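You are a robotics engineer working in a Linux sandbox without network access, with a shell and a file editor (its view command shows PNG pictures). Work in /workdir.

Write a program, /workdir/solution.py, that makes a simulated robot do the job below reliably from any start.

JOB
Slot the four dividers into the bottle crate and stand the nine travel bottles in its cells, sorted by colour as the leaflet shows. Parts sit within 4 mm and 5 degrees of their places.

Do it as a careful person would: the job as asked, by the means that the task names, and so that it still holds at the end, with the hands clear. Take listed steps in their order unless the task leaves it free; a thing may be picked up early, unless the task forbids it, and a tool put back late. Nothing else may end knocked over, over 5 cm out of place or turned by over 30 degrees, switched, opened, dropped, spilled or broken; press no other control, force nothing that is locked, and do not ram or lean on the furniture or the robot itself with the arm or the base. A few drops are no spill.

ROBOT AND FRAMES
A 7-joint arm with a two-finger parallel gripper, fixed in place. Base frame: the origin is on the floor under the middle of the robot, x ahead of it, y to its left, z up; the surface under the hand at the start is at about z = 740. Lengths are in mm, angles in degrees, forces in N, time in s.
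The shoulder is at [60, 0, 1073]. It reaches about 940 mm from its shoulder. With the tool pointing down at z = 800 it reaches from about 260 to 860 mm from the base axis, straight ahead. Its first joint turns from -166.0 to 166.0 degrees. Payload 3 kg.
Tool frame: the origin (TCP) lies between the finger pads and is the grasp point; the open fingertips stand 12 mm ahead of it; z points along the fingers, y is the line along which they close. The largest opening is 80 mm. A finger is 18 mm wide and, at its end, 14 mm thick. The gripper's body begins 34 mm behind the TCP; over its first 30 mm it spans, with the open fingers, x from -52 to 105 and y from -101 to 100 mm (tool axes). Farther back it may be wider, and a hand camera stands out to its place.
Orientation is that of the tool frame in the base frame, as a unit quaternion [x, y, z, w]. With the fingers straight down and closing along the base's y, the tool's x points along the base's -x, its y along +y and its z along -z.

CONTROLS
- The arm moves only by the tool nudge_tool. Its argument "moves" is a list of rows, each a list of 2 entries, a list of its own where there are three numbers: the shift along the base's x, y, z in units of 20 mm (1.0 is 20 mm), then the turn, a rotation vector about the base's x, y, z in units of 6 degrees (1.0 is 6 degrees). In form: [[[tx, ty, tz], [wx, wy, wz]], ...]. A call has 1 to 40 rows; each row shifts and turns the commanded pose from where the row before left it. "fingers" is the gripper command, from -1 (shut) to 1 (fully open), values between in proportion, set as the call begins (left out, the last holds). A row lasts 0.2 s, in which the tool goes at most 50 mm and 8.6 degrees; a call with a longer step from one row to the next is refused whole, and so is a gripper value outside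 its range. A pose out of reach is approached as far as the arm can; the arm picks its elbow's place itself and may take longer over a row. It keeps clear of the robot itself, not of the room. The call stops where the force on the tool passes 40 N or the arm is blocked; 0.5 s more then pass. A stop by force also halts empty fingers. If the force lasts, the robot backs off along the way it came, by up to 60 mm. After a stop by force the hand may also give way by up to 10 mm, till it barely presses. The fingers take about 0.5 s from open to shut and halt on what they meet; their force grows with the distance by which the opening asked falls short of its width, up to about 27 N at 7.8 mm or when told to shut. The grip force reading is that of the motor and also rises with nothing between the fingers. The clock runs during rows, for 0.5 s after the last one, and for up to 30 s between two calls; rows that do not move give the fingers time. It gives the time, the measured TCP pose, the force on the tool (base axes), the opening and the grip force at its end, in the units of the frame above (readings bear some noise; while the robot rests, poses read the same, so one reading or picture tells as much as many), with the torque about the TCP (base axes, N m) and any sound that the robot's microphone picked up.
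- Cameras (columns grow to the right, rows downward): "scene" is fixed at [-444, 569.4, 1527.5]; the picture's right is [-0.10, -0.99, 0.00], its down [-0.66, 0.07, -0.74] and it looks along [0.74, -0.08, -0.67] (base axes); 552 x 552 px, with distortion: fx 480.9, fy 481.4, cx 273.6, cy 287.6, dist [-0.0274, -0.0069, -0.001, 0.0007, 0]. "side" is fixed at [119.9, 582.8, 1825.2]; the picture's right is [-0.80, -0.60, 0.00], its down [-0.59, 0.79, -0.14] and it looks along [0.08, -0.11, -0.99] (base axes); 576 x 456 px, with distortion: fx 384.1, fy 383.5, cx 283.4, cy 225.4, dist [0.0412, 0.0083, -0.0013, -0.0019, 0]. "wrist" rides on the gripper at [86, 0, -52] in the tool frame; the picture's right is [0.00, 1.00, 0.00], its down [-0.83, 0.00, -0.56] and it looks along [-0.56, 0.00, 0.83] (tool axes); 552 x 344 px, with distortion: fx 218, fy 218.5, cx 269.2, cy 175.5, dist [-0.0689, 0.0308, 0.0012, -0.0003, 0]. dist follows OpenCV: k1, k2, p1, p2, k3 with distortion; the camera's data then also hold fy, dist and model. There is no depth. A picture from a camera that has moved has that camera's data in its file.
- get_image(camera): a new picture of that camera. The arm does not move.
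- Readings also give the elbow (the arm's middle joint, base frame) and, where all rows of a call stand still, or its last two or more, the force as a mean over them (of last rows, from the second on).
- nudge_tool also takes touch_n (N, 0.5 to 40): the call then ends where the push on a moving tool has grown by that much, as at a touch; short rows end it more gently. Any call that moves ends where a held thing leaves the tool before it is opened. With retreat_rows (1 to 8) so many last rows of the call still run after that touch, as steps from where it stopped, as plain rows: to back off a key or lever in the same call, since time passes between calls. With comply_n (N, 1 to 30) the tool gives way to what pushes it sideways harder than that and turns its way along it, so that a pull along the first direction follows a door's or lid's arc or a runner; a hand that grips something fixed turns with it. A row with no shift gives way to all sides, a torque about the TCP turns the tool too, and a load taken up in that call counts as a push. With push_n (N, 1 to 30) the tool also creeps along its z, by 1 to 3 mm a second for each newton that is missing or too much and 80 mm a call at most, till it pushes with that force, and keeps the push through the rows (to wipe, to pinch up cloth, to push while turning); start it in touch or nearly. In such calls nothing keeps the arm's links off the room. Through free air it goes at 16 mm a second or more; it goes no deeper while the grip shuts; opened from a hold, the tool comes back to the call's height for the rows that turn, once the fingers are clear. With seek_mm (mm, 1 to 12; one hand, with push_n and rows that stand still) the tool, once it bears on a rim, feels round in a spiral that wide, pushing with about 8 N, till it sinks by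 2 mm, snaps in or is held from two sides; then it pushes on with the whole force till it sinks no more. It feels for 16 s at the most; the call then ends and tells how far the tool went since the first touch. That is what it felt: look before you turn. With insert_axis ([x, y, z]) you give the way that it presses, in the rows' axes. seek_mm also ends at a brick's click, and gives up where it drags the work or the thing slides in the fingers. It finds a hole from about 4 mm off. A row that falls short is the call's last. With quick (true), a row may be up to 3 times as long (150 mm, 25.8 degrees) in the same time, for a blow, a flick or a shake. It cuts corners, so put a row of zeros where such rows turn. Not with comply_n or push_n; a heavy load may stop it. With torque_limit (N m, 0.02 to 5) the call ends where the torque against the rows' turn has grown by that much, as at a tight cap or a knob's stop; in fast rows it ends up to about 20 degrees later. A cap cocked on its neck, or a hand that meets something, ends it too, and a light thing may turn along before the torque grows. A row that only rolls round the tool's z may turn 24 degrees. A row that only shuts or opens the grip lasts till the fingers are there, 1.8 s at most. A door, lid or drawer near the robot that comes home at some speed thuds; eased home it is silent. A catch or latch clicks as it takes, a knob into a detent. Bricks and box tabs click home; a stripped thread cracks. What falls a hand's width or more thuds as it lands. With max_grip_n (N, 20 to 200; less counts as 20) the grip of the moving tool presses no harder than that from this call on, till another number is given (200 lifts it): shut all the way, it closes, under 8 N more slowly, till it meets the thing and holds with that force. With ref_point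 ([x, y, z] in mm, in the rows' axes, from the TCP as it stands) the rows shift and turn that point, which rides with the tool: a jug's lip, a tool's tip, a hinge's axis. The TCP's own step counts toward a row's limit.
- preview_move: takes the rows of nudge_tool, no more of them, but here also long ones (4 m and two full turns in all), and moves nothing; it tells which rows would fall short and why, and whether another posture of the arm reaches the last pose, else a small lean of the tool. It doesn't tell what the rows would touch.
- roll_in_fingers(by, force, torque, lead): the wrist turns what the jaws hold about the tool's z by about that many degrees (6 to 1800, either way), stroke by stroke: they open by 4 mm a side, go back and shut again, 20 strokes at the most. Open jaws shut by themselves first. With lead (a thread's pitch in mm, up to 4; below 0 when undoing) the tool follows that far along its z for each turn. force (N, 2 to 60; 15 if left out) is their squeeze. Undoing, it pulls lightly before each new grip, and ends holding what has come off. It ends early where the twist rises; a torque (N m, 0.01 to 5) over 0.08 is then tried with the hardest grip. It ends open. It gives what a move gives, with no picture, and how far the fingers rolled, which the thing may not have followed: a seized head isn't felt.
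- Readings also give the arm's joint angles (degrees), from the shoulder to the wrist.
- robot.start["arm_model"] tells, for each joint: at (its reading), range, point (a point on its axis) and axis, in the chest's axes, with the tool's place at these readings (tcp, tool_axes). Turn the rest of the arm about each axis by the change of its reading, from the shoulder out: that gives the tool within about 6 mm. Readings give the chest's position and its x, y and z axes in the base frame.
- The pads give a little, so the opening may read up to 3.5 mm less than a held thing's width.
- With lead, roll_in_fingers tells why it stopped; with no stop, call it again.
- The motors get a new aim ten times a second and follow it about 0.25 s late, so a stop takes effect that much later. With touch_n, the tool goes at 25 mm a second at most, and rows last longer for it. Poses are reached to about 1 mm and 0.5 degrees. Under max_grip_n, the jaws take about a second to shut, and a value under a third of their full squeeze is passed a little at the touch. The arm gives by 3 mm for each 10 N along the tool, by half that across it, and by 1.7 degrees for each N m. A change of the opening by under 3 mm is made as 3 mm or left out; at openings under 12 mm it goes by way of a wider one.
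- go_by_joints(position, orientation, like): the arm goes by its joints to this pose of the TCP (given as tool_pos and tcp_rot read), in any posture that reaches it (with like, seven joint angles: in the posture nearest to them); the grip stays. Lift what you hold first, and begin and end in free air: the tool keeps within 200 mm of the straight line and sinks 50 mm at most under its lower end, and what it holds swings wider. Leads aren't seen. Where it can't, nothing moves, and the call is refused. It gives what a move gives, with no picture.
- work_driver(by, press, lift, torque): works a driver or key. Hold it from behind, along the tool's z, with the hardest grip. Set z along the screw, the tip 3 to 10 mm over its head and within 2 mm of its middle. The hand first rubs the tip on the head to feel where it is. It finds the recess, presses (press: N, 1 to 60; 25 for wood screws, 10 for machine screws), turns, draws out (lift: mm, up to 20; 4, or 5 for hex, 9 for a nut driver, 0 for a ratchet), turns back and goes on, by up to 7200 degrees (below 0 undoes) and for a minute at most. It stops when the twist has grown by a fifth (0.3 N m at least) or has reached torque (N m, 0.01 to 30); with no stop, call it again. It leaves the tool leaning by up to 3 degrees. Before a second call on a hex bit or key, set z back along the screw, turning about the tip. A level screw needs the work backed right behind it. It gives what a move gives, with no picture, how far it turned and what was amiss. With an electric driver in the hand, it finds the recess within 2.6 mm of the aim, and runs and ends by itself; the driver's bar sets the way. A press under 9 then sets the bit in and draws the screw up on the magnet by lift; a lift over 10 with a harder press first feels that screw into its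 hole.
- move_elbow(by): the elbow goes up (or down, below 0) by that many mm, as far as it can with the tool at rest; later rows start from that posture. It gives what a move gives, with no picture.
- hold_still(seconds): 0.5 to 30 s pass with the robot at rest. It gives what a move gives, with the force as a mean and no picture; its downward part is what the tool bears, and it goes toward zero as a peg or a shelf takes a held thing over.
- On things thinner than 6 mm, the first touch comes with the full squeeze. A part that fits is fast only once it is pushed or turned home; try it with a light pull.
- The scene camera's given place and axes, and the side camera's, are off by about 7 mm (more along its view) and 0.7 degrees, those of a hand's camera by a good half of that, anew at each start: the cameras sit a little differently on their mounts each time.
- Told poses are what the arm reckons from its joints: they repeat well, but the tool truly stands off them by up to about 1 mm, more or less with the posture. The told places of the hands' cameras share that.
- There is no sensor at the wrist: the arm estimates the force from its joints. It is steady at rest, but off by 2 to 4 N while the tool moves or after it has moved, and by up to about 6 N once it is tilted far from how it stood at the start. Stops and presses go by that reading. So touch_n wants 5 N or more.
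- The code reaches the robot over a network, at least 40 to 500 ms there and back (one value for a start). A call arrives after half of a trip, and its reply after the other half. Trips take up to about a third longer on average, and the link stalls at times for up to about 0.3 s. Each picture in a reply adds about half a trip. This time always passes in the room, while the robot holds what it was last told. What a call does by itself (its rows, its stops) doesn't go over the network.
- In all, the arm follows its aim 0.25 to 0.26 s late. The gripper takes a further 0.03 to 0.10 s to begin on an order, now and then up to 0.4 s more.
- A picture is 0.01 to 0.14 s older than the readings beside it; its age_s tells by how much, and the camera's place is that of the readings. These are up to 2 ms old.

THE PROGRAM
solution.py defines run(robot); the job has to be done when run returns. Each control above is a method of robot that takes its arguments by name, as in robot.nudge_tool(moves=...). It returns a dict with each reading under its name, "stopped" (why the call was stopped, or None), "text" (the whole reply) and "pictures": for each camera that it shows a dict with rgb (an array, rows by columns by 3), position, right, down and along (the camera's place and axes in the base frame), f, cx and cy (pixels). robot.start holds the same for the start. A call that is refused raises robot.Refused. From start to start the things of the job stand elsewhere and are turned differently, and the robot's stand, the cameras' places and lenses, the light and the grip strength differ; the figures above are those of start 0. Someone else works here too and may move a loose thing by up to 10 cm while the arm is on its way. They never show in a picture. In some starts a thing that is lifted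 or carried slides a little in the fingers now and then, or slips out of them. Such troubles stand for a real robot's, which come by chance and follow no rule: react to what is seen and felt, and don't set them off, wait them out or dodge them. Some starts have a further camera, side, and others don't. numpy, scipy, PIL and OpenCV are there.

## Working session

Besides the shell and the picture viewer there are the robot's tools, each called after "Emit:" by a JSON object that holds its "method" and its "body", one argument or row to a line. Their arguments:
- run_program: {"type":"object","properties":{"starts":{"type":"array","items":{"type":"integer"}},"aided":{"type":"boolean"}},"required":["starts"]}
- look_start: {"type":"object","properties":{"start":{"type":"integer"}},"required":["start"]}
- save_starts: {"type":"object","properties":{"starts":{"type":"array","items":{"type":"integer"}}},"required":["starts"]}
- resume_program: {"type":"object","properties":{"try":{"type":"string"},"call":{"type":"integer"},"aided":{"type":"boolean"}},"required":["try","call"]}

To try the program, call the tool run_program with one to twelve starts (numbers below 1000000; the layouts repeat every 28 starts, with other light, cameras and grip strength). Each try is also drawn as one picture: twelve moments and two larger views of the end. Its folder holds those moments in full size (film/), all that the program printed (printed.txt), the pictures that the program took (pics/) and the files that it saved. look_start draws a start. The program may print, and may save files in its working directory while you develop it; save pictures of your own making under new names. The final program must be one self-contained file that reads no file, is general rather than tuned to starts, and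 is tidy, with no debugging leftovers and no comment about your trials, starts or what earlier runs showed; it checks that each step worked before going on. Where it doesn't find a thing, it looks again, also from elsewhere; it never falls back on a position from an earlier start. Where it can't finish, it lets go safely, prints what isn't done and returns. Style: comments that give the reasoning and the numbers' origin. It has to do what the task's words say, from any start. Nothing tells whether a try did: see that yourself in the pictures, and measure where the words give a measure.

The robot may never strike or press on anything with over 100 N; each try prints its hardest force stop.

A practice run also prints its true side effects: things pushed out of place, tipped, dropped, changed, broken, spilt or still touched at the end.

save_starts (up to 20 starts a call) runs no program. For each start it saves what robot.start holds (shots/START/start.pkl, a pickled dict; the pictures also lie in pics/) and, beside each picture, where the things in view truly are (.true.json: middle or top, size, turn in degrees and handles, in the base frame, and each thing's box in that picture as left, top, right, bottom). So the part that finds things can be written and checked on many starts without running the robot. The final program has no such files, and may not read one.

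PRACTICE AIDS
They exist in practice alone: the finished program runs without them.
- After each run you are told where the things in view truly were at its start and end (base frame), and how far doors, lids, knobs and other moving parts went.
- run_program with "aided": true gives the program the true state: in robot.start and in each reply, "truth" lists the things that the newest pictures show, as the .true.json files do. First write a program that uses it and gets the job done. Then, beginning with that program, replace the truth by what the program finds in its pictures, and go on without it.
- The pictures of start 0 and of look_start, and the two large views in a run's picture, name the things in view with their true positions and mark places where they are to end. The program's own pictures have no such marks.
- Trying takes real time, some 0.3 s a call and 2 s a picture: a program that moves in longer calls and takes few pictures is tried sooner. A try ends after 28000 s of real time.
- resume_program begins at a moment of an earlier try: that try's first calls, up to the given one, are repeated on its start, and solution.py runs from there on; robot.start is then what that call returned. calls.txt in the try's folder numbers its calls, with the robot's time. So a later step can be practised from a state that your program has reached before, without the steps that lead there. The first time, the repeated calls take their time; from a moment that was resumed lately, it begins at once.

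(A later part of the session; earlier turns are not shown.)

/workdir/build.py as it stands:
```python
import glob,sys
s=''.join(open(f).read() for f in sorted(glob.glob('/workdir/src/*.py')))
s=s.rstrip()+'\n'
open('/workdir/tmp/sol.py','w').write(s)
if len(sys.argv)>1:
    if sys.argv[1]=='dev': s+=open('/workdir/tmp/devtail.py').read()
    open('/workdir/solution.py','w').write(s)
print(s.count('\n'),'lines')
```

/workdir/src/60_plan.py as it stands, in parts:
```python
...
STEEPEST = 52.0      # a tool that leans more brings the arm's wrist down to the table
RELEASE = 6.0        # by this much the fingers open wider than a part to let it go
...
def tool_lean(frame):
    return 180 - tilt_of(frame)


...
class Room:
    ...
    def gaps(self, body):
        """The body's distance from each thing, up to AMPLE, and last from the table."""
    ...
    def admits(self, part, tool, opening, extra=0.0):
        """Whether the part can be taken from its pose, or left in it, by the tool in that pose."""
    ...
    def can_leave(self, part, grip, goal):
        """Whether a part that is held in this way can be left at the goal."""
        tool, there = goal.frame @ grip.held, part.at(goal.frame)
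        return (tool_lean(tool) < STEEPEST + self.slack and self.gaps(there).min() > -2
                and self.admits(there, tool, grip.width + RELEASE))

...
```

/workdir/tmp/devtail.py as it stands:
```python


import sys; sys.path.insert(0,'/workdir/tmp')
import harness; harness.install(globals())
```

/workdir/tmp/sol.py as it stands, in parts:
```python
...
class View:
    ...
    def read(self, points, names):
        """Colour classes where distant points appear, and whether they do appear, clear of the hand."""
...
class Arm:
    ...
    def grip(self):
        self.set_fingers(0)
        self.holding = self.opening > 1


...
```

```bash
cd /workdir; cat src/30_view.py src/35_fit.py src/40_find.py
```

```text
# ---------------------------------------------------------------------------- pictures

CLASSES = COLOURS + ("table", "board", "wood", "tan", "neutral")


def ramp(values, zero, one):
    return np.clip((values - zero) / (one - zero), 0, 1)


class View:
    """A picture of the wrist camera, with its colour classes; `riders` are the hand and what it holds."""

    def __init__(self, picture, lens, riders):
        self.told = pose(picture["position"], np.c_[picture["right"], picture["down"], picture["along"]])
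        self.lens, self.riders = lens, riders
        self.focal = np.array([picture["f"], picture.get("fy", picture["f"])])
        self.middle = np.array([picture["cx"], picture["cy"]])
        self.distortion = np.asarray(picture.get("dist", np.zeros(5)), float)
        rgb = picture["rgb"].astype(np.float32)
        self.size = np.array(rgb.shape[1::-1])
        self.rgb = cv2.GaussianBlur(rgb, (0, 0), 0.7)
        self.classes = self.classify(np.log(cv2.GaussianBlur(rgb, (0, 0), 1.0) + 4))
        self.masked = None

    def classify(self, logs):
        """For each colour class a map from 0 to 1.

        Ratios of red and blue to green hardly change in a shadow. They are taken relative to
        the green table top, which cancels the colour cast. The bounds lie midway between
        the clusters that the things form in that plane.
        """
        red, blue = logs[..., 0] - logs[..., 1], logs[..., 2] - logs[..., 1]
        greenish = (red < -0.04) & (red > -0.3) & (blue < 0) & (blue > -0.33) & (logs[..., 1] > 4.3)
        if self.lens.table_colour:
            reference = self.lens.table_colour
        elif greenish.any():
            reference = tuple(np.median(plane[greenish]) for plane in (red, blue))
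        else:
            reference = (-0.15, -0.15)
        if greenish.mean() > 0.1:
            self.lens.table_colour = reference
        red, blue = red - reference[0], blue - reference[1]
        bright = ramp(logs[..., 0] - np.percentile(logs[..., 1], 75), -0.55, -0.35)   # unlike the crate's inside
        lit = ramp(logs.max(-1), 3.0, 3.5)
        warm = ramp(red, 0.31, 0.38) * ramp(blue + 0.25 * red, 0.08, -0.02)
        pale = ramp(red, 0.06, 0.12) * ramp(red, 0.38, 0.31)
        tint = red - blue
        return {"table": ramp(red, -0.14, -0.08) * ramp(red, 0.12, 0.06) * ramp(blue, 0.14, 0.08) * lit,
                "teal": ramp(red, -0.10, -0.20) * lit,
                "pink": ramp(red, 0.36, 0.48) * ramp(blue + 0.25 * red, 0.02, 0.12) * lit,
                "orange": warm * ramp(tint, 0.75, 0.95) * bright,
                "wood": warm,
                "tan": warm,
                "board": pale * ramp(tint, 0.27, 0.35) * ramp(blue + 1.5 * red, 0.03, 0.13) * lit,
                "neutral": pale * ramp(tint, 0.35, 0.27) * lit}

    @property
    def frame(self):
        return self.told @ self.lens.correction

    @property
    def eye(self):
        return self.frame[:3, 3]

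    def project(self, points):
        """Pixels for points of the base frame, and whether each lies in the picture."""
        seen = apply(inverse(self.frame), points)
        flat = seen[..., :2] / np.maximum(seen[..., 2:], 1e-3)
        limit = 1.3 * np.linalg.norm(self.size / 2 / self.focal)
        ahead = np.linalg.norm(flat, axis=-1) < limit
        x, y = np.moveaxis(np.clip(flat, -limit, limit), -1, 0)
        k1, k2, p1, p2, k3 = self.distortion
        r2 = x * x + y * y
        radial = 1 + r2 * (k1 + r2 * (k2 + r2 * k3))
        bent = np.stack([x * radial + 2 * p1 * x * y + p2 * (r2 + 2 * x * x),
                         y * radial + p1 * (r2 + 2 * y * y) + 2 * p2 * x * y], -1)
        pixels = bent * self.focal + self.middle
        return pixels, ahead & np.all((pixels > 2) & (pixels < self.size - 3), axis=-1)

    def sees(self, points, things=(), margin=1.5):
        """Pixels for the points, and whether each is in the picture with nothing before it."""
        pixels, visible = self.project(points)
        eye = self.eye
        for thing in things:
            visible[visible] = ~thing.hides(eye, points[visible], margin)
        for rider in self.riders:
            visible[visible] = ~rider.hides(eye, points[visible], 2.0)
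        return pixels, visible

    def covered_by(self, thing, parts):
        """The pixels that some convex parts of a thing cover."""
        mask = np.zeros(self.size[::-1], np.uint8)
        for part in parts:
            pixels, _ = self.project(apply(thing.frame, skin_of((part,))))
            cv2.fillConvexPoly(mask, cv2.convexHull(pixels.round().astype(np.int32)), 1)
        return mask

    def set_apart(self, crate):
        """Leave as tan only the warm colours that the crate does not account for."""
        covered = cv2.dilate(self.covered_by(crate, [Crate.OUTSIDE]), np.ones((7, 7)))
        self.classes["tan"] = self.classes["wood"] * (1 - covered)

    def read(self, points, names):
        """Colour classes where distant points appear, and whether they do appear, clear of the hand."""
        if self.masked is None:
            covered = sum(self.covered_by(rider, rider.parts) for rider in self.riders)
            self.masked = cv2.dilate(covered, np.ones((13, 13))) > 0
        pixels, inside = self.project(points)
        column, row = np.moveaxis(np.clip(pixels + 0.5, 0, self.size - 1).astype(int), -1, 0)
        return np.array([self.classes[name][row, column] for name in names]), inside & ~self.masked[row, column]

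    def find_edges(self, pixels, normals, reach, colour):
        """How far along its normal each edge lies from its pixel, and how clear it is (0 to 1).

        `colour`, if given, is the class expected behind the edge and not in front of it.
        """
        offsets = np.arange(-reach - 2, reach + 2.1, 0.5)
        line = (pixels[:, None] + offsets[:, None] * normals[:, None]).astype(np.float32)
        sideways = (normals[:, None, ::-1] * [1.2, -1.2]).astype(np.float32)
        profile = sum(cv2.remap(self.rgb, line + k * sideways, None, cv2.INTER_CUBIC, borderMode=cv2.BORDER_REPLICATE)
                      for k in (-1, 0, 1)) / 3
        slope = np.linalg.norm(np.gradient(profile, 0.5, axis=1), axis=-1)
        clarity = slope / (profile.mean(-1) + 30)
        clarity = (clarity / (clarity + 0.06))[:, 4:-4]
        if colour:
            share = cv2.remap(self.classes[colour], line, None, cv2.INTER_LINEAR)
            clarity *= 0.35 + 0.65 * share[:, :-8] * (1 - share[:, 8:])
        before, here, after = slope[:, 3:-5], slope[:, 4:-4], slope[:, 5:-3]
        clarity *= (here >= before) & (here > after) & (here > 2.5)
        best = np.argmax(clarity * np.exp(-0.5 * (offsets[4:-4] / reach) ** 2), axis=1)
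        pick = np.arange(len(best)), best
        vertex = 0.25 * (before - after)[pick] / np.minimum((before - 2 * here + after)[pick], -1e-6)
        return offsets[4:-4][best] + np.clip(vertex, -0.25, 0.25), clarity[pick]


class Lens:
    """What is learnt about the wrist camera: its true place on its mount, and its colour cast."""

    def __init__(self):
        self.correction = np.eye(4)
        self.table_colour = None


# ---------------------------------------------------------------------------- fitting shapes to edges

# How far a fit may move a thing, as standard deviations along and about the thing's own axes.
NEARBY = (10, 10, 10, 8, 8, 15)
UPRIGHT = (10, 10, 4, 0.3, 0.3, 15)
SLIDING = (30, 30, 0.01, 0.001, 0.001, 20)
IN_RACK = (30, 30, 0.5, 3, 0.1, 20)     # a divider may lean by some 3 degrees between its rails
IN_PLACE = (3, 3, 4, 1.5, 1.5, 4)
# These two count in the base's and in the tool's axes. Flat pads fix a part sideways; along them it can slide and swing.
RESTING = (10, 10, 1, 0.5, 0.5, 15)
IN_PADS = {Divider: (4, 0.8, 3, 0.1, 2, 0.3), Bottle: (3, 0.7, 3, 0.5, 2, 3)}


def match_edges(thing, view, others, reach):
    """Pair the thing's visible edges with those in the picture, up to `reach` pixels away.

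    Gives the points (base frame), how many pixels each moves across its edge for a mm along
    the base's axes, the pixels it is off, and the edges' clarity and colour class.
    """
    eye = view.eye
    spacing = np.clip(np.linalg.norm(thing.position - eye) / 50, 2.5, 8)
    groups = thing.edges(apply(inverse(thing.frame), eye), spacing)
    if reach > 5:   # from afar, edges with no colour to tell them by are too easily mixed up
        groups = [group for group in groups if group[2]]
    points = apply(thing.frame, np.vstack([group[0] for group in groups]))
    directions = np.vstack([group[1] for group in groups]) @ thing.frame[:3, :3].T
    colours = np.concatenate([np.full(len(group[0]), group[2] or "") for group in groups])
    # Points are drawn toward the eye a little, so that what touches the thing does not hide it.
    lifted = points + 3 * unit(eye - points)
    pixels, visible = view.sees(lifted, [other for other in others if other is not thing], 1.0)
    visible[visible] = ~thing.hides(eye, lifted[visible], -0.7)
    points, directions, pixels, colours = points[visible], directions[visible], pixels[visible], colours[visible]
    rates = (view.project(points[:, None] + 0.1 * np.eye(3))[0] - pixels[:, None]) / 0.1
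    normals = unit(np.einsum("ni,nij->nj", directions, rates))[:, ::-1] * [1, -1]
    off, clarity = np.zeros(len(points)), np.zeros(len(points))
    for colour in set(colours):
        same = colours == colour
        off[same], clarity[same] = view.find_edges(pixels[same], normals[same], reach, colour)
    return points, np.einsum("nij,nj->ni", rates, normals), off, clarity, colours


def influence(frame, points, rates):
    """How the pixels follow a small shift and turn along a frame's own axes."""
    lever = np.radians(np.cross(points - frame[:3, 3], rates))
    return np.c_[rates @ frame[:3, :3], lever @ frame[:3, :3]]


def edge_weights(off, clarity, reach):
    """Wrong pairings are many, so their pull falls off fast beyond a third of the reach."""
    return clarity / (1 + (off / max(0.5, reach / 3)) ** 2) ** 2


def fit(thing, views, others, freedom, reaches=(8, 5, 3, 2, 2), about=None):
    """Move the thing till its edges lie on those in the views; gives the share that then do.

    It is held to its pose as loosely as `freedom` says, along and about the axes of the frame `about` or its own.
    """
    handle = about = thing.frame if about is None else about
    mount = inverse(about) @ thing.frame
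    # Two more unknowns take up the haze of body and cap, which would else be taken for a change in distance.
    stiffness = np.diag(1 / np.square(np.r_[freedom, 1, 1]))
    step, share = np.zeros(8), 0.0
    for reach in reaches:
        matches = [match_edges(thing, view, others, reach) for view in views]
        points, rates, off, clarity, colours = (np.concatenate(column) for column in zip(*matches))
        if len(points) < 8:
            return 0.0
        haze = thing.HAZE * np.linalg.norm(rates, axis=1) + 0.3     # and 0.3 pixels of blur
        rows = np.c_[influence(handle, points, rates), haze * np.isin(colours, COLOURS), haze * (colours == "neutral")]
        strayed = inverse(about) @ handle
        strayed = np.r_[strayed[:3, 3], rotation_vector(strayed), 0, 0]
        step[:6] = 0
        for _ in range(4):
            weighted = rows.T * edge_weights(off - rows @ step, clarity, reach)
            step = np.linalg.solve(weighted @ rows + stiffness, weighted @ off - stiffness @ strayed)
        handle = handle @ step_pose(step[:6])
        thing.frame = handle @ mount
        share = np.mean((np.abs(off - rows @ step) < 1.0) & (clarity > 0.1))
    return share


def calibrate(lens, crate, views, others):
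    """Find the wrist camera's true place from views of the crate with the tool turned about.

    The unknowns are the camera's place on its mount (told to about 4 mm and 0.4 degrees), the
    crate's place on the level table, and a small error of the arm for each view.
    """
    spread = np.r_[[4] * 3, [0.5] * 3, 30, 30, 10, 0.001, 0.001, 20, ([0.3] * 3 + [0.03] * 3) * len(views)]
    for reach in (14, 10, 6, 4, 3, 2, 2):
        blocks, offs, clarities = [], [], []
        for index, view in enumerate(views):
            points, rates, off, clarity, _ = match_edges(crate, view, others, reach)
            block = np.zeros((len(points), len(spread)))
            block[:, :6] = block[:, 12 + 6 * index:18 + 6 * index] = -influence(view.frame, points, rates)
            block[:, 6:12] = influence(crate.frame, points, rates)
            blocks.append(block), offs.append(off), clarities.append(clarity)
        rows, off, clarity = np.vstack(blocks), np.concatenate(offs), np.concatenate(clarities)
        strayed = np.r_[lens.correction[:3, 3], rotation_vector(lens.correction), np.zeros(len(spread) - 6)]
        step = np.zeros(len(spread))
        for _ in range(4):
            weighted = rows.T * 4 * edge_weights(off - rows @ step, clarity, reach)
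            step = np.linalg.solve(weighted @ rows + np.diag(spread ** -2), weighted @ off - strayed / spread ** 2)
        lens.correction = lens.correction @ step_pose(step[:6])
        crate.frame = crate.frame @ step_pose(step[6:12])
    return np.mean((np.abs(off - rows @ step) < 1.0) & (clarity > 0.1))


# ---------------------------------------------------------------------------- finding things

def poll(views, points, names, screens=()):
    """For each colour class, the share of the views that show it where each point appears.

    A view has no say on a point that one of the `screens` hides from it. Points that few
    views see come out low in all classes.
    """
    total, count = np.zeros((len(names), len(points)), np.float32), np.zeros(len(points), np.float32)
    for view in views:
        classes, visible = view.read(points, names)
        for screen in screens:
            visible[visible] = ~screen.hides(view.eye, points[visible], -0.5)
        total += classes * visible
        count += visible
    return dict(zip(names, total / np.maximum(count + 0.3, 1.3)))


class Plan:
    """A map of the table top and what is above it, on a square grid."""

    def __init__(self, low, high, cell):
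        self.low, self.cell = np.asarray(low, float), cell
        self.xs, self.ys = (np.arange(a, b, cell) for a, b in zip(low, high))

    def poll(self, views, heights, names, screens=()):
        """Shares of colour classes, indexed by x, y and, for several heights, height."""
        shape = (len(self.xs), len(self.ys)) + np.shape(heights)
        shares = poll(views, lattice(self.xs, self.ys, np.atleast_1d(heights)), names, screens)
        return {name: share.reshape(shape) for name, share in shares.items()}

    def match(self, layers, reach, yaws, count=1, apart=50.0):
        """The best places for a pattern, as (score, x, y, yaw).

        Each layer is a map and a function of the pattern's own x and y that tells where that
        map counts; the score is the sum of the maps' means over those regions.
        """
        span = np.arange(-int(reach / self.cell), int(reach / self.cell) + 1) * self.cell
        dx, dy = np.meshgrid(span, span, indexing="ij")
        scores = []
        for yaw in np.radians(yaws):
            x, y = dx * np.cos(yaw) + dy * np.sin(yaw), dy * np.cos(yaw) - dx * np.sin(yaw)
            kernels = [region(x, y).astype(np.float32) for _, region in layers]
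            scores.append(sum(cv2.filter2D(layer, -1, kernel / kernel.sum(), borderType=cv2.BORDER_CONSTANT)
                              for (layer, _), kernel in zip(layers, kernels)))
        best, which = np.max(scores, axis=0), np.argmax(scores, axis=0)
        places = []
        for _ in range(count):
            i, j = np.unravel_index(best.argmax(), best.shape)
            places.append((best[i, j], self.xs[i], self.ys[j], yaws[which[i, j]]))
            best[np.hypot(self.xs[:, None] - self.xs[i], self.ys - self.ys[j]) < apart] = -np.inf
        return places


def band(half_x, half_y, inner, outer):
    """The region between two distances from a rectangle's outline, counted outward."""
    def region(x, y):
        distance = np.maximum(np.abs(x) - half_x, np.abs(y) - half_y)
        return (distance > inner) & (distance <= outer)
    return region


def find_table(views):
    plan = Plan((-1000, -1000), (1001, 1001), 20.0)
    green = ndimage.binary_opening(plan.poll(views, NOMINAL_TABLE, ["table"])["table"] > 0.5, np.ones((3, 3)))
    return Table(lattice(plan.xs, plan.ys)[green.ravel()]) if green.any() else None


def find_crate(views, plan, table):
    """The crate: a wooden rim with no wood round it. Its labelled side is not told yet."""
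    wood = plan.poll(views, table + Crate.HEIGHT, ["wood"])["wood"]
    size = Crate.HALF_X, Crate.HALF_Y
    (score, x, y, yaw), = plan.match([(wood, band(*size, -12, 0)), (-wood, band(*size, 6, 26))],
                                     160, np.arange(0, 180, 4))
    return Crate(upright(x, y, table, yaw)) if score > 0.2 else None


def face_label(crate, views, others):
    """Turn the crate's frame to its label; tells whether the label could be seen.

    The label has a bar for each column in the colour of its bottles, as the leaflet sorts them.
    """
    bars = lattice([-1, 0, 1], np.arange(-18, 19, 6), np.arange(26, 44, 2))
    points = np.c_[bars[:, 0] * Crate.PITCH_X + bars[:, 1], np.full(len(bars), -Crate.HALF_Y), bars[:, 2]]
    scores = []
    for frame in (crate.frame, crate.frame @ turn(Z, 180)):
        facing = [view for view in views if unit(apply(inverse(frame), view.eye) + Crate.HALF_Y * Y)[1] < -0.15]
        shares = poll(facing, apply(frame, points), COLOURS[:2], others)
        scores.append(shares["pink"][bars[:, 0] == -1].mean() + shares["teal"][bars[:, 0] == 0].mean())
    if scores[1] > scores[0]:
        crate.frame = crate.frame @ turn(Z, 180)
    return max(scores) > 0.05 + 2 * min(scores)


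def find_boards(views, plan, table):
    shares = plan.poll(views, table + Board.HEIGHT, ["board", "table"])
    contrast = shares["board"] - shares["table"]
    size = Board.HALF, Board.HALF
    places = plan.match([(contrast, band(*size, -40, 0)), (-contrast, band(*size, 0, 20))],
                        215, np.arange(0, 90, 3), count=2, apart=2 * Board.HALF)
    return [Board(upright(x, y, table, yaw)) for score, x, y, yaw in places if score > 0.6]


def find_leaflet(views, plan, table):
    """The leaflet: the foot of a pale sheet, with bare table before it and at its two ends."""
    shares = plan.poll(views, table, ["neutral", "table"])
    contrast = shares["neutral"] - shares["table"]
    half = Leaflet.HALF
    layers = [(contrast, lambda x, y: (np.abs(x) < half) & (y > 0) & (y < 25)),
              (-contrast, lambda x, y: (np.abs(x) < half) & (y < 0) & (y > -25)),
              (contrast / 2, lambda x, y: (np.abs(np.abs(x) - half + 15) < 15) & (y > 0) & (y < 25)),
              (-contrast / 2, lambda x, y: (np.abs(np.abs(x) - half - 15) < 15) & (y > 0) & (y < 25))]
    (score, x, y, yaw), = plan.match(layers, half + 35, np.arange(0, 360, 3))
    return Leaflet(upright(x, y, table, yaw)) if score > 1.2 else None


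def divider_quality(divider, views, others):
    """How well the views show grey all along the divider's upper part and none past its ends."""
    xs = np.r_[-divider.half - 12, np.linspace(8 - divider.half, divider.half - 8, 12), divider.half + 12]
    points = lattice(xs, [0], (-3, -12, -24))
    screens = [other for other in others if other is not divider]
    grey = poll(views, apply(divider.frame, points), ["neutral"], screens)["neutral"].reshape(len(xs), -1).mean(1)
    return grey[1:-1].reshape(6, 2).mean(1).min() - 0.7 * grey[[0, -1]].max()


def find_dividers(views, plan, table, wanted, others):
    """Dividers that stand in their racks: thin grey lines at the height of their upper edges."""
    top = table + Board.HEIGHT + Divider.HEIGHT
    grey = plan.poll(views, top - 4, ["neutral"], others)["neutral"]
    candidates = []
    for kind in DIVIDERS:
        half = Divider.LENGTHS[kind] / 2
        layers = [(grey, band(half, 0, -9, plan.cell * 0.6)),
                  (-0.6 * grey, band(half, 0, 7, 16)),
                  (-0.4 * grey, lambda x, y: (np.abs(np.abs(x) - half - 17) < 13) & (np.abs(y) < 3))]
        for _, x, y, yaw in plan.match(layers, half + 32, np.arange(0, 180, 2), wanted[kind] and 6, apart=30):
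            divider = Divider(upright(x, y, top, yaw), kind)
            share = fit(divider, views, others, IN_RACK, (6, 4, 3, 2))
            candidates.append((share * divider_quality(divider, views, others), divider))
    found = []
    for quality, divider in sorted(candidates, key=lambda entry: -entry[0]):
        middle = apply(divider.frame, lattice((-30, 0, 30), [0], [-20]))
        needed = sum(other.kind == divider.kind for other in found) < wanted[divider.kind]
        if quality > 0.12 and needed and all(other.distance(middle).min() > 10 for other in found + others):
            found.append(divider)
    return found


# Points just inside a bottle's body and cap, at which a guess of its pose is tested.
BODY_POINTS = np.vstack([oblong(0.75, z, 8) for z in np.linspace(-60, 36, 6)])
CAP_POINTS = np.vstack([oblong(0.75, z, 8) for z in (50, 62)])

# How much each colour class speaks for a body or a cap being where it is seen. Ground speaks
# against it, but less so where a bottle can look like it: teal at a glancing angle like the
# table, and the orange bottles' white label like a board.
EVIDENCE = {"pink": {"pink": 1.2, "table": -1.5, "board": -1.5, "wood": -0.7},
            "teal": {"teal": 2.0, "table": -0.5, "board": -1.5, "wood": -0.7},
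            "orange": {"orange": 1.5, "tan": 1.5, "wood": -0.5, "table": -1.5, "board": -0.7},
            "cap": {"neutral": 1.0, "table": -1.0, "board": -1.0, "wood": -1.0, "pink": -0.5, "teal": -0.5}}


def evidence(shares, name):
    return sum(weight * shares[seen] for seen, weight in EVIDENCE[name].items())


def bottle_evidence(bottle, views, others):
    """What speaks for a body of each colour, and for a cap, where the bottle is thought to be."""
    screens = [other for other in others if other is not bottle]
    trunk = bottle.at(bottle.frame @ shift(z=Bottle.SHOULDER - Bottle.HALF))   # it may hide its own cap
    body = poll(views, apply(bottle.frame, BODY_POINTS), CLASSES, screens)
    cap = poll(views, apply(bottle.frame, CAP_POINTS), CLASSES, screens + [trunk])
    return {name: evidence(cap if name == "cap" else body, name).mean() for name in EVIDENCE}


def bottle_quality(bottle, share, views, others):
    """From 0 to 1, given the share of its edges that fit.

    A cap takes on some colour from what is near it, so it only has to be no ground.
    """
    seen = bottle_evidence(bottle, views, others)
    return share * np.sqrt(ramp(seen[bottle.colour], 0, 0.6)) * ramp(seen["cap"], -0.5, 0.1)


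def best_bottle(views, guesses, colour, others, freedom=NEARBY):
    """Fit a bottle from the guessed poses in turn; gives the best one's quality and that bottle."""
    best = (0.0, None)
    for frame in guesses:
        bottle = Bottle(frame, colour)
        share = fit(bottle, views, others, freedom, (6, 4, 3, 2, 2))
        middle = apply(bottle.frame, lattice([0], [0], (-40, -20, 0, 20, 40)))
        if all(other.distance(middle).min() > 3 for other in others):
            best = max(best, (bottle_quality(bottle, share, views, others), bottle), key=lambda entry: entry[0])
        if best[0] > 0.8:
            break
    return best


def find_standing_bottles(views, table, wanted, others):
    """Bottles that stand on the table, on a board or in the crate, found by their white caps."""
    plan, middle = Plan(table.low, table.high, 4.0), table.height + Board.HEIGHT / 2 + Bottle.HALF
    caps = evidence(plan.poll(views, middle + Bottle.HALF - 10, CLASSES, others), "cap")
    layers = [(caps, band(21, 11, -30, 0)), (-0.5 * caps, band(26, 15, 6, 22))]
    found = []
    for score, x, y, yaw in plan.match(layers, 60, np.arange(0, 180, 15), count=18, apart=30):
        guess = Bottle(upright(x, y, middle, yaw), None)
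        seen = bottle_evidence(guess, views, others + found)
        colour = max(COLOURS, key=seen.get)
        if score > 0.5 and seen[colour] > 0 and sum(other.colour == colour for other in found) < wanted[colour]:
            guesses = [guess.frame @ turn(Z, angle) for angle in (0, 60, 120)]
            quality, bottle = best_bottle(views, guesses, colour, others + found, UPRIGHT)
            if quality > 0.3:
                found.append(bottle)
    return found


def fallen_attitudes():
    """The ways a bottle can lean or lie, on a side or on an edge, with its foot at height 0."""
    frames = [turn(Z, yaw) @ turn(Y, tilt) @ turn(Z, roll)
              for yaw in range(0, 360, 12) for tilt in (25, 45, 65, 90) for roll in (0, 90)]
    return [shift(z=-apply(frame, Bottle.SKIN)[:, 2].min()) @ frame for frame in frames]


def guess_fallen_bottle(views, spot, colour, others):
    """The likeliest poses, a few, of a bottle that rests on a level near the spot and lies over it."""
    cell = 5.0
    plan, heights = Plan(spot[:2] - 125, spot[:2] + 126, cell), spot[2] + np.arange(0, 155, cell)
    shares = plan.poll(views, heights, CLASSES, others)
    volumes = evidence(shares, colour), evidence(shares, "cap")
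    points = lattice(plan.xs, plan.ys, heights)
    for thing in others:
        taken = thing.distance(points).reshape(volumes[0].shape) < 0
        volumes[0][taken] = volumes[1][taken] = -1
    places = spot + lattice(np.arange(-50, 51, cell), np.arange(-50, 51, cell), (0, 2 * cell))
    guesses = []
    for attitude in fallen_attitudes():
        score = 0
        for volume, probes, weight in zip(volumes, (BODY_POINTS, CAP_POINTS), (0.7, 0.3)):
            cells = ((places[:, None] + apply(attitude, probes) - points[0]) / cell).round().astype(int)
            score = score + weight * volume[tuple(np.moveaxis(cells, -1, 0))].mean(1)
        guesses.append((score.max(), shift(*places[score.argmax()]) @ attitude))
    guesses.sort(key=lambda guess: -guess[0])
    chosen = []
    for score, frame in guesses:
        unlike = all(frame[:3, 2] @ other[:3, 2] < 0.9 or abs(frame[:3, 0] @ other[:3, 0]) < 0.7 for other in chosen)
        if score > max(0.15, guesses[0][0] - 0.2) and unlike and len(chosen) < 4:
            chosen.append(frame)
    return chosen


def refit_fallen_bottle(views, frame, colour, others):
    """The best of the poses that are easily mixed up: moved by a cap's length, or turned end for end."""
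    guesses = [frame @ turn(X, flip) @ shift(z=along) for flip in (0, 180) for along in (0, -20, -10, 20)]
    return best_bottle(views, guesses, colour, others)


def find_fallen_bottles(views, table, colour, count, others):
    """Bottles that lie or lean. Places where all views agree on their colour are tried, the clearest first."""
    plan = Plan(table.low - 20, table.high + 20, 10.0)
    columns, heights = lattice(plan.xs, plan.ys), table.height + np.arange(15, 125, 15)
    heat = np.clip(evidence(plan.poll(views, heights, CLASSES, others), colour), 0, None)
    heat = ndimage.gaussian_filter(heat, (1.2, 1.2, 0.7)).reshape(len(columns), -1)
    heat[table.inset(columns) < -30] = 0
    found = []
    for _ in range(count + 3):
        if heat.max() < 0.08 or len(found) == count:
            break
        column, level = np.unravel_index(heat.argmax(), heat.shape)
        high = heights[level] > table.height + Divider.HEIGHT    # then it may lie on top of the dividers
        floors = table.height + np.array([0, Crate.FLOOR + Divider.HEIGHT - 5][:1 + high])
        around = others + found
        guesses = [guess for floor in floors
                   for guess in guess_fallen_bottle(views, np.r_[columns[column], floor], colour, around)]
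        quality, bottle = best_bottle(views, guesses, colour, around)
        if bottle:
            quality, bottle = refit_fallen_bottle(views, bottle.frame, colour, around)
        tried = columns[[column]]
        if quality > 0.4:
            found.append(bottle)
            tried = apply(bottle.frame, BODY_POINTS)[:, :2]
        heat[np.linalg.norm(columns[:, None] - tried, axis=-1).min(1) < 30] = 0
    return found
```

```bash
cd /workdir; python3 - <<'E'
p='src/60_plan.py'; s=open(p).read()
s=s.replace('''        return (tool_lean(tool) < STEEPEST + self.slack and self.gaps(there).min() > -2
                and self.admits(there, tool, grip.width + RELEASE))''','''        vacant = isinstance(part, Divider) or self.gaps(there).min() > -2     # the shapes lack grooves and slots
        return vacant and tool_lean(tool) < STEEPEST + self.slack and self.admits(there, tool, grip.width + RELEASE)''')
open(p,'w').write(s)
E
python3 build.py dev; cd tmp; (timeout 500 python3 psim.py 010_start12 010_start0 & timeout 500 python3 psim.py 010_start1 010_start2; wait)
```

```text
1973 lines
010_start1 l1[c0.0 w3/21 z-22 l0/0] l-1[c0.0 w3/21 z-22 l0/0] s1[c0.0 w3/21 z-22 l0/0] s-1[c0.0 w3/21 z-22 l0/0] p1[c0.1 w30/48 z44 l0/0] p-1[c0.1 w30/48 z44 l0/0] p_[c1.5 w52/61 z-28 l1/0 high] p*[c0.9 w52/70 z48 l44/45 sc] p0[c0.4 w52/70 z44 l0/0] t1[c0.1 w30/48 z44 l0/0] t-1[c0.1 w30/48 z44 l0/0] t0[c2.6 w30/48 z44 l0/0 d39] o1[c0.1 w30/48 z44 l0/0] o-1[c0.1 w30/47 z44 l0/0] o_[c-1.2 w52/70 z0 l1/0 sc] o*[c2.2 w52/70 z48 l44/45 sc] o0[c2.6 w30/48 z44 l0/0 d39]
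010_start2 t_[c-0.9 w30/39 z0 l1/0 sc] t*[c1.7 w30/39 z48 l44/45 high] l1[c0.0 w3/21 z-22 l0/0] l-1[c0.0 w3/21 z-22 l0/0] s1[c0.0 w3/21 z-22 l0/0] s-1[c0.0 w3/21 z-22 l0/0] p1[c0.1 w30/48 z44 l0/0] p-1[c0.1 w30/48 z44 l0/0] p0[c1.9 w52/61 z44 l15/14] t1[c0.1 w30/48 z44 l0/0] t-1[c0.1 w30/48 z44 l0/0] t0[c2.6 w30/48 z44 l0/0 d39] o1[c0.1 w30/48 z44 l0/0] o-1[c0.1 w30/48 z44 l0/0] o0[c2.6 w30/48 z44 l0/0 d39]
010_start12 l1[c0.0 w3/21 z-22 l0/0] l-1[c0.0 w3/21 z-22 l0/0] s1[c0.0 w3/21 z-22 l0/0] s-1[c0.0 w3/21 z-22 l0/0] p1[c0.1 w30/48 z44 l0/0] p-1[c1.5 w52/70 z49 l15/14] p0[c3.0 w52/70 z54 l30/29] t1[c0.1 w30/48 z44 l0/0] t-1[c0.7 w30/48 z49 l0/0] t0[c5.4 w52/70 z58 l30/29 d28] o1[c0.1 w30/48 z44 l0/0] o-1[c0.6 w30/48 z44 l15/14] o0[c3.4 w52/70 z44 l15/14 d39]
010_start0 l1[c0.0 w3/21 z-22 l0/0] l-1[c3.8 w3/21 z-22 l9/9] s1[c0.0 w3/21 z-22 l0/0] s-1[c0.0 w3/21 z-22 l0/0] p1[c0.1 w30/48 z44 l0/0] p-1[c0.1 w30/48 z44 l0/0] p0[c2.4 w52/61 z54 l0/0] t1[c0.1 w30/48 z44 l0/0] t-1[c1.1 w30/39 z44 l0/0] t0[c2.9 w52/70 z44 l0/0 d39] o1[c0.1 w30/48 z44 l0/0] o-1[c0.1 w30/48 z44 l0/0] o_[c-2.0 w30/48 z0 l1/0 sc] o*[c1.4 w30/48 z48 l44/45 high] o0[c2.6 w30/48 z44 l0/0 d39]
```

Emit:
{"method": "run_program", "body": {
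  "starts": [12,1],
  "aided": true
}}

```text
start 12: the program ran to its end; ended at 1943 s after 1585 calls; force stops 0; side effects: none; picture: runs/011_start12/film.png
truly, at the start (base frame, mm): long divider middle [506.0, 527.0, 783.0], turned -84.0 degrees; short divider middle [381.0, 513.0, 783.0], turned -84.0 degrees; long divider middle [449.0, 481.0, 783.0], turned -84.0 degrees; short divider middle [323.0, 467.0, 783.0], turned -84.0 degrees; pink travel bottle middle [362.0, -84.0, 814.0], turned -89.0 degrees; pink travel bottle middle [296.0, 42.0, 814.0], turned 140.0 degrees; pink travel bottle middle [581.0, -146.0, 806.0], turned 112.0 degrees; teal travel bottle middle [522.0, 47.0, 814.0], turned 161.0 degrees; teal travel bottle middle [454.0, -136.0, 814.0], turned -124.0 degrees; teal travel bottle middle [309.0, -76.0, 814.0], turned -92.0 degrees; orange travel bottle middle [309.0, -164.0, 814.0], turned -92.0 degrees; orange travel bottle middle [515.0, -33.0, 814.0], turned 119.0 degrees; orange travel bottle middle [389.0, 40.0, 814.0], turned -75.0 degrees; bottle crate middle [425.0, 220.0, 767.0], turned -90.0 degrees; parts board middle [401.0, -77.0, 744.0], turned -90.0 degrees; leaflet middle [789.0, 287.0, 873.0], turned -80.0 degrees
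truly, at the end (base frame, mm): long divider middle [446.0, 219.0, 784.0], turned -90.0 degrees; short divider middle [480.0, -333.0, 741.0], turned 146.0 degrees; long divider middle [405.0, 219.0, 784.0], turned -90.0 degrees; short divider middle [426.0, 189.0, 784.0], turned -180.0 degrees; pink travel bottle middle [362.0, -84.0, 814.0], turned -89.0 degrees; pink travel bottle middle [296.0, 42.0, 814.0], turned 140.0 degrees; pink travel bottle middle [581.0, -146.0, 806.0], turned 112.0 degrees; teal travel bottle middle [522.0, 47.0, 814.0], turned 161.0 degrees; teal travel bottle middle [454.0, -136.0, 814.0], turned -124.0 degrees; teal travel bottle middle [309.0, -76.0, 814.0], turned -92.0 degrees; orange travel bottle middle [309.0, -164.0, 814.0], turned -92.0 degrees; orange travel bottle middle [515.0, -33.0, 814.0], turned 119.0 degrees; orange travel bottle middle [389.0, 40.0, 814.0], turned -75.0 degrees

start 1: the program ran to its end; ended at 1370 s after 604 calls; force stops 0; side effects: none; picture: runs/011_start1/film.png
truly, at the start (base frame, mm): long divider middle [232.0, 697.0, 783.0], turned -36.0 degrees; short divider middle [158.0, 594.0, 783.0], turned -36.0 degrees; long divider middle [228.0, 623.0, 783.0], turned -36.0 degrees; short divider middle [154.0, 520.0, 783.0], turned -36.0 degrees; pink travel bottle middle [592.0, 231.0, 814.0], turned 25.0 degrees; pink travel bottle middle [438.0, 221.0, 814.0], turned 47.0 degrees; pink travel bottle middle [829.0, 242.0, 755.0], turned -51.0 degrees; teal travel bottle middle [559.0, 368.0, 814.0], turned -85.0 degrees; teal travel bottle middle [659.0, 146.0, 814.0], turned 54.0 degrees; teal travel bottle middle [490.0, 108.0, 814.0], turned -13.0 degrees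; orange travel bottle middle [549.0, 52.0, 814.0], turned -149.0 degrees; orange travel bottle middle [776.0, 307.0, 755.0], turned 136.0 degrees; orange travel bottle middle [497.0, 304.0, 814.0], turned 79.0 degrees; parts board middle [193.0, 608.0, 751.0], turned -36.0 degrees; bottle crate middle [357.0, 385.0, 767.0], turned -45.0 degrees
truly, at the end (base frame, mm): long divider middle [342.0, 371.0, 784.0], turned 135.0 degrees; short divider middle [335.0, 407.0, 784.0], turned -135.0 degrees; long divider middle [371.0, 400.0, 784.0], turned 135.0 degrees; short divider middle [379.0, 364.0, 784.0], turned -135.0 degrees; pink travel bottle middle [286.0, 400.0, 815.0], turned -45.0 degrees; pink travel bottle middle [342.0, 457.0, 815.0], turned 134.0 degrees; pink travel bottle middle [316.0, 431.0, 815.0], turned -45.0 degrees; teal travel bottle middle [360.0, 386.0, 815.0], turned 135.0 degrees; teal travel bottle middle [330.0, 359.0, 815.0], turned -45.0 degrees; teal travel bottle middle [386.0, 415.0, 815.0], turned 134.0 degrees; orange travel bottle middle [427.0, 373.0, 815.0], turned 134.0 degrees; orange travel bottle middle [398.0, 345.0, 815.0], turned -46.0 degrees; orange travel bottle middle [373.0, 312.0, 815.0], turned -45.0 degrees; bottle crate middle [357.0, 385.0, 767.0], turned -45.0 degrees; parts board middle [193.0, 608.0, 751.0], turned -36.0 degrees; parts board middle [561.0, 201.0, 744.0], turned -43.0 degrees
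```

```bash
cd /workdir; grep -n "MOVE\|PRINT\|survey\|!" runs/011_start12/trace.txt | cut -c1-230 | head -70; echo; grep -n "MOVE\|PRINT\|survey\|END" runs/011_start1/trace.txt | cut -c1-200
```

```text
1:   0    0 c0 survey from v0
2:  36   62 c57 surveyed to v23 {} [-49. -27.  -5.  17.  39.  61.] table 739.2 boards 2 True []
3:  36   62 c57 MOVE ('long', 1) long [505. 524. 817.] tilt 0 grip [-15.   0. -22.] w 3.0 open 21 lean 0/0 -> ('long', 1) [445. 218. 819.] tilt 0
14:  57  119 c82 MOVE ('long', -1) long [449. 479. 817.] tilt 0 grip [-15.   0. -22.] w 3.0 open 21 lean 0/0 -> ('long', -1) [404. 218. 819.] tilt 0
27:  78  165 c108 MOVE ('short', 1) short [379. 511. 817.] tilt 0 grip [  0.   0. -22.] w 3.0 open 21 lean 0/0 -> ('short', 1) [424. 188. 819.] tilt 0
41: 100  205 c130    ! nudge_tool stopped in row 2: TOUCH [] [424.7, 189.2, 797.6] [-0.9, -0.6, 2.5] [0.03, -0.14, -0.13] 2.4
44: 103  209 c133 PRINT Looking again: the arm fell short.
45: 103  209 c133 survey from v46
46: 105  211 c134 PRINT Looking again: the arm fell short.
47: 105  211 c134 survey from v46
48: 145  257 c182 surveyed to v64 {} [-49. -27.  -5.  17.  39.  61.] table 739.2 boards 2 True []
49: 155  275 c185    ! nudge_tool stopped in row 7: TOUCH [] [500.3, -300.2, 787.4] [0.1, 0.3, 2.1] [-0.05, -0.15, 0.01] 2.4
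50: 157  278 c187 PRINT Looking again: a part had to be set down.
51: 157  278 c187 survey from v64
52: 242  400 c297 surveyed to v118 {'short': 1} [-49. -27.  -5.  17.  39.  61.] table 739.2 boards 2 True [('short', 5)]
53: 242  400 c297 MOVE ('short', 1) short [326. 465. 818.] tilt 5 grip [  0.   0. -22.] w 3.0 open 21 lean 5/0 -> ('short', 1) [425. 187. 819.] tilt 0
67: 263  458 c319    ! nudge_tool stopped in row 2: TOUCH [] [424.8, 189.0, 796.9] [-1.3, 0.3, 1.3] [0.06, -0.24, 0.01] 2.4
71: 267  466 c326 NOMOVE ('short', -1)
72: 267  466 c326 PRINT Looking again: no way was found to fetch a short part.
73: 267  466 c326 survey from v128
74: 348  587 c435 surveyed to v182 {'short': 2} [-49. -27.  -5.  17.  39.  61.] table 739.2 boards 2 True []
75: 348  587 c435 MOVE ('long', 1) long [405. 218. 818.] tilt 0 grip [-15.   0. -22.] w 3.0 open 12 lean 0/8 -> ('long', 1) [445. 218. 818.] tilt 8
81: 364  639 c449    ! nudge_tool stopped in row 5: TOUCH [] [443.7, 203.4, 866.1] [-0.6, 1.5, 3.0] [-0.11, -0.06, 0.06] 2.4
82: 364  639 c449 PRINT Looking again: the long divider met something on its way down.
83: 364  639 c449 survey from v185
84: 501  794 c593 surveyed to v239 {'short': 2} [-49. -27.  -5.  17.  39.  61.] table 739.2 boards 2 True []
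91: 517  827 c603    ! nudge_tool stopped in row 1: TOUCH [] [404.9, 205.2, 829.2] [-0.5, -0.2, 2.5] [0.0, -0.19, -0.23] 2.4
96: 520  831 c608    ! nudge_tool stopped in row 2: TOUCH [] [404.4, 205.6, 829.1] [1.8, 1.6, 1.3] [-0.04, -0.02, -0.12] 2.4
101: 523  834 c613    ! nudge_tool stopped in row 1: TOUCH [] [404.5, 205.5, 837.3] [-1.6, 1.2, 5.3] [-0.21, -0.27, -0.13] 2.4
106: 526  838 c618    ! nudge_tool stopped in row 1: TOUCH [] [405.3, 214.2, 840.1] [-1.5, 0.0, 1.4] [0.07, -0.25, -0.12] 2.4
117: 531  845 c629    ! nudge_tool stopped in row 1: TOUCH [] [405.1, 213.3, 840.0] [-1.6, 0.2, 1.2] [-0.05, -0.09, 0.05] 2.4
122: 534  849 c634    ! nudge_tool stopped in row 1: TOUCH [] [404.9, 205.3, 828.7] [-1.2, -0.4, 3.8] [0.15, -0.19, -0.09] 2.4
133: 540  857 c645    ! nudge_tool stopped in row 1: TOUCH [] [405.1, 205.4, 828.6] [-1.6, 1.3, 6.3] [-0.24, 0.02, -0.13] 2.4
140: 544  861 c652    ! nudge_tool stopped in row 1: TOUCH [] [403.0, 205.7, 840.9] [-1.3, -0.2, 4.6] [0.25, -0.21, 0.02] 2.4
151: 549  868 c663    ! nudge_tool stopped in row 1: TOUCH [] [405.9, 205.7, 840.7] [-0.3, 0.0, 1.6] [-0.03, -0.12, -0.28] 2.4
154: 550  869 c665 PRINT Looking again: the long divider did not go down into its place.
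155: 550  869 c665 survey from v269
156: 684 1024 c809 surveyed to v323 {'short': 2} [-49. -27.  -5.  17.  39.  61.] table 739.2 boards 2 True []
159: 699 1052 c814    ! nudge_tool stopped in row 5: TOUCH [] [391.7, 203.6, 864.9] [-2.0, 0.4, 1.9] [0.08, -0.13, -0.19] 2.4
160: 699 1052 c814 PRINT Looking again: the long divider met something on its way down.
161: 699 1052 c814 survey from v324
162: 845 1205 c958 surveyed to v378 {'short': 2} [-49. -27.  -5.  17.  39.  61.] table 739.2 boards 2 True []
169: 862 1240 c968    ! nudge_tool stopped in row 1: TOUCH [] [405.6, 205.2, 828.8] [-0.8, 0.5, 2.4] [-0.02, -0.27, -0.12] 2.4
180: 869 1247 c979    ! nudge_tool stopped in row 1: TOUCH [] [404.5, 204.8, 828.9] [-0.3, 0.9, 2.0] [-0.02, 0.01, -0.25] 2.4
185: 872 1251 c984    ! nudge_tool stopped in row 1: TOUCH [] [405.4, 205.2, 837.1] [-1.0, 1.0, 1.0] [0.01, -0.22, -0.11] 2.4
196: 878 1258 c995    ! nudge_tool stopped in row 1: TOUCH [] [404.8, 206.8, 839.4] [-2.1, 0.1, 1.6] [0.05, -0.13, -0.1] 2.4
203: 882 1263 c1002    ! nudge_tool stopped in row 1: TOUCH [] [405.2, 203.5, 839.4] [-1.7, -0.9, 1.4] [0.19, -0.45, -0.23] 2.4
212: 887 1269 c1011    ! nudge_tool stopped in row 1: TOUCH [] [404.8, 204.3, 834.6] [-1.6, 1.0, 1.0] [-0.13, -0.07, -0.24] 2.4
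223: 893 1277 c1022    ! nudge_tool stopped in row 1: TOUCH [] [404.5, 204.9, 835.8] [-3.4, -1.7, 3.2] [-0.21, -0.46, -0.06] 2.4
234: 899 1284 c1033    ! nudge_tool stopped in row 1: TOUCH [] [404.3, 210.9, 840.2] [-2.4, 0.7, 3.0] [-0.01, -0.32, -0.07] 2.4
245: 906 1292 c1044    ! nudge_tool stopped in row 1: TOUCH [] [406.5, 204.0, 840.0] [-1.8, -0.6, 1.4] [-0.02, -0.08, -0.03] 2.4
248: 907 1293 c1046 PRINT Looking again: the long divider did not go down into its place.
249: 907 1293 c1046 survey from v416
250:1059 1451 c1190 surveyed to v470 {'short': 2} [-49. -27.  -5.  17.  39.  61.] table 739.2 boards 2 True []
257:1082 1489 c1200    ! nudge_tool stopped in row 1: TOUCH [] [405.2, 204.9, 828.7] [-1.5, 0.9, 4.5] [-0.11, -0.33, -0.24] 2.4
262:1086 1493 c1205    ! nudge_tool stopped in row 2: TOUCH [] [404.7, 205.6, 827.5] [-1.6, 1.0, 2.6] [0.07, -0.26, -0.19] 2.4
269:1090 1498 c1212    ! nudge_tool stopped in row 1: TOUCH [] [405.2, 205.4, 837.2] [-1.7, 0.3, 2.4] [-0.19, -0.4, -0.03] 2.4
278:1096 1504 c1221    ! nudge_tool stopped in row 2: TOUCH [] [405.2, 206.2, 827.2] [-0.8, -0.1, 2.0] [0.04, -0.21, -0.12] 2.4
289:1103 1512 c1232    ! nudge_tool stopped in row 1: TOUCH [] [404.9, 205.1, 828.7] [-2.3, 0.4, 6.6] [-0.12, -0.18, -0.22] 2.4
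298:1109 1518 c1241    ! nudge_tool stopped in row 1: TOUCH [] [404.8, 205.4, 835.8] [-3.6, 0.2, 6.3] [-0.06, -0.34, -0.41] 2.4
310:1120 1534 c1258 NOMOVE ('short', 1)
311:1120 1534 c1258 PRINT Looking again: no way was found to fetch a short part.
312:1120 1534 c1258 survey from v498
313:1206 1658 c1367 surveyed to v552 {'short': 2} [-49. -27.  -5.  17.  39.  61.] table 739.2 boards 2 True []
314:1206 1658 c1367 NOMOVE ('short', 1)
315:1206 1658 c1367 PRINT Looking again: no way was found to fetch a short part.
316:1206 1658 c1367 survey from v552
317:1292 1800 c1476 surveyed to v606 {'short': 2} [-49. -27.  -5.  17.  39.  61.] table 739.2 boards 2 True []
318:1292 1800 c1476 NOMOVE ('short', 1)
319:1292 1800 c1476 PRINT Looking again: no way was found to fetch a short part.

1:   0    0 c0 survey from v0
2:  47   80 c52 surveyed to v20 {} [ 8. 30. 52. 74. 96.] table 739.6 boards 2 True [('pink', 91), ('orange', 91)]
3:  47   80 c52 MOVE ('long', 1) long [229. 624. 818.] tilt 0 grip [-15.   0. -22.] w 3.0 open 21 lean 0/0 -> ('long', 1) [371. 399. 819.] tilt 0
18:  79  163 c81 MOVE ('long', -1) long [232. 695. 818.] tilt 0 grip [-15.   0. -22.] w 3.0 open 21 lean 0/0 -> ('long', -1) [342. 371. 819.] tilt 0
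33: 109  227 c109 MOVE ('short', 1) short [154. 519. 818.] tilt 0 grip [  0.   0. -22.] w 3.0 open 21 lean 0/0 -> ('short', 1) [378. 364. 819.] tilt 0
47: 139  286 c134 MOVE ('short', -1) short [158. 594. 818.] tilt 0 grip [  0.   0. -22.] w 3.0 open 21 lean 0/0 -> ('short', -1) [335. 407. 819.] tilt 0
61: 169  343 c159 MOVE ('pink', 1) pink [437. 221. 814.] tilt 0 grip [ 0.  0. 44.] w 30.0 open 48 lean 0/0 -> ('pink', 1) [342. 457. 817.] tilt 0
70: 188  391 c181 MOVE ('pink', -1) pink [592. 231. 814.] tilt 0 grip [ 0.  0. 44.] w 30.0 open 47 lean 0/0 -> ('pink', -1) [285. 401. 817.] tilt 0
79: 208  440 c203 MOVE ('pink', 0) pink [828. 240. 756.] tilt 90 grip [  0.   0. -28.] w 52.0 open 61 lean 1/0 -> None [680.   0. 756.] tilt 89
89: 229  501 c226 MOVE ('pink', 0) pink [680.  -0. 755.] tilt 92 grip [ 0.  4. 48.] w 52.0 open 70 lean 47/45 -> None [680.   0. 808.] tilt 0
97: 248  552 c247 MOVE ('pink', 0) pink [679.  -1. 806.] tilt 0 grip [ 0.  0. 44.] w 52.0 open 70 lean 0/0 -> ('pink', 0) [313. 429. 817.] tilt 0
108: 268  606 c272 MOVE ('teal', 1) teal [490. 107. 814.] tilt 0 grip [ 0.  0. 44.] w 30.0 open 48 lean 0/2 -> ('teal', 1) [385. 413. 817.] tilt 2
117: 286  661 c295 PRINT Looking again: the teal bottle does not sit in its place.
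118: 286  661 c295 survey from v92
119: 307  705 c326 surveyed to v107 {} [ 8. 30. 52. 74. 96.] table 739.6 boards 2 True [('orange', 91), ('teal', 15)]
120: 377  705 c326 MOVE ('pink', 1) pink [312. 425. 815.] tilt 0 grip [ 0.  0. 44.] w 52.0 open 70 lean 0/0 -> None [460. 540. 808.] tilt 0
128: 471  786 c349 MOVE ('pink', 1) pink [343. 458. 815.] tilt 0 grip [ 0.  0. 44.] w 30.0 open 48 lean 0/15 -> ('pink', 1) [343. 453. 821.] tilt 15
134: 484  845 c360 PRINT Looking again: the crate is no longer where it was.
135: 484  845 c360 survey from v116
136: 511  887 c390 surveyed to v131 {} [ 8. 30. 52. 74. 96.] table 739.6 boards 2 True [('orange', 90)]
142: 522  920 c403 MOVE ('pink', 0) pink [461. 540. 806.] tilt 0 grip [ 0.  0. 44.] w 52.0 open 70 lean 0/0 -> ('pink', 0) [313. 429. 817.] tilt 0
151: 539  972 c425 MOVE ('teal', -1) teal [658. 146. 814.] tilt 0 grip [ 0.  0. 44.] w 30.0 open 48 lean 0/0 -> ('teal', -1) [328. 357. 817.] tilt 0
162: 560 1026 c449 MOVE ('teal', 0) teal [559. 368. 814.] tilt 0 grip [ 0.  0. 44.] w 30.0 open 48 lean 0/0 -> ('teal', 0) [357. 385. 854.] tilt 0
173: 580 1081 c473 MOVE ('orange', 1) orange [549.  52. 814.] tilt 0 grip [ 0.  0. 44.] w 30.0 open 47 lean 0/0 -> ('orange', 1) [428. 371. 817.] tilt 0
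186: 600 1136 c499 MOVE ('orange', -1) orange [496. 303. 814.] tilt 0 grip [ 0.  0. 44.] w 30.0 open 48 lean 0/0 -> ('orange', -1) [372. 315. 817.] tilt 0
201: 622 1193 c527 MOVE ('orange', 0) orange [775. 305. 755.] tilt 90 grip [0. 0. 0.] w 52.0 open 69 lean 0/0 -> None [780. 300. 756.] tilt 89
209: 638 1243 c547 MOVE ('orange', 0) orange [781. 300. 756.] tilt 92 grip [ 0.  4. 48.] w 52.0 open 70 lean 47/45 -> None [780. 300. 808.] tilt 0
217: 656 1296 c568 MOVE ('orange', 0) orange [779. 300. 806.] tilt 0 grip [ 0.  0. 44.] w 30.0 open 48 lean 0/0 -> ('orange', 0) [400. 342. 854.] tilt 0
238: 680 1369 c604 END
```

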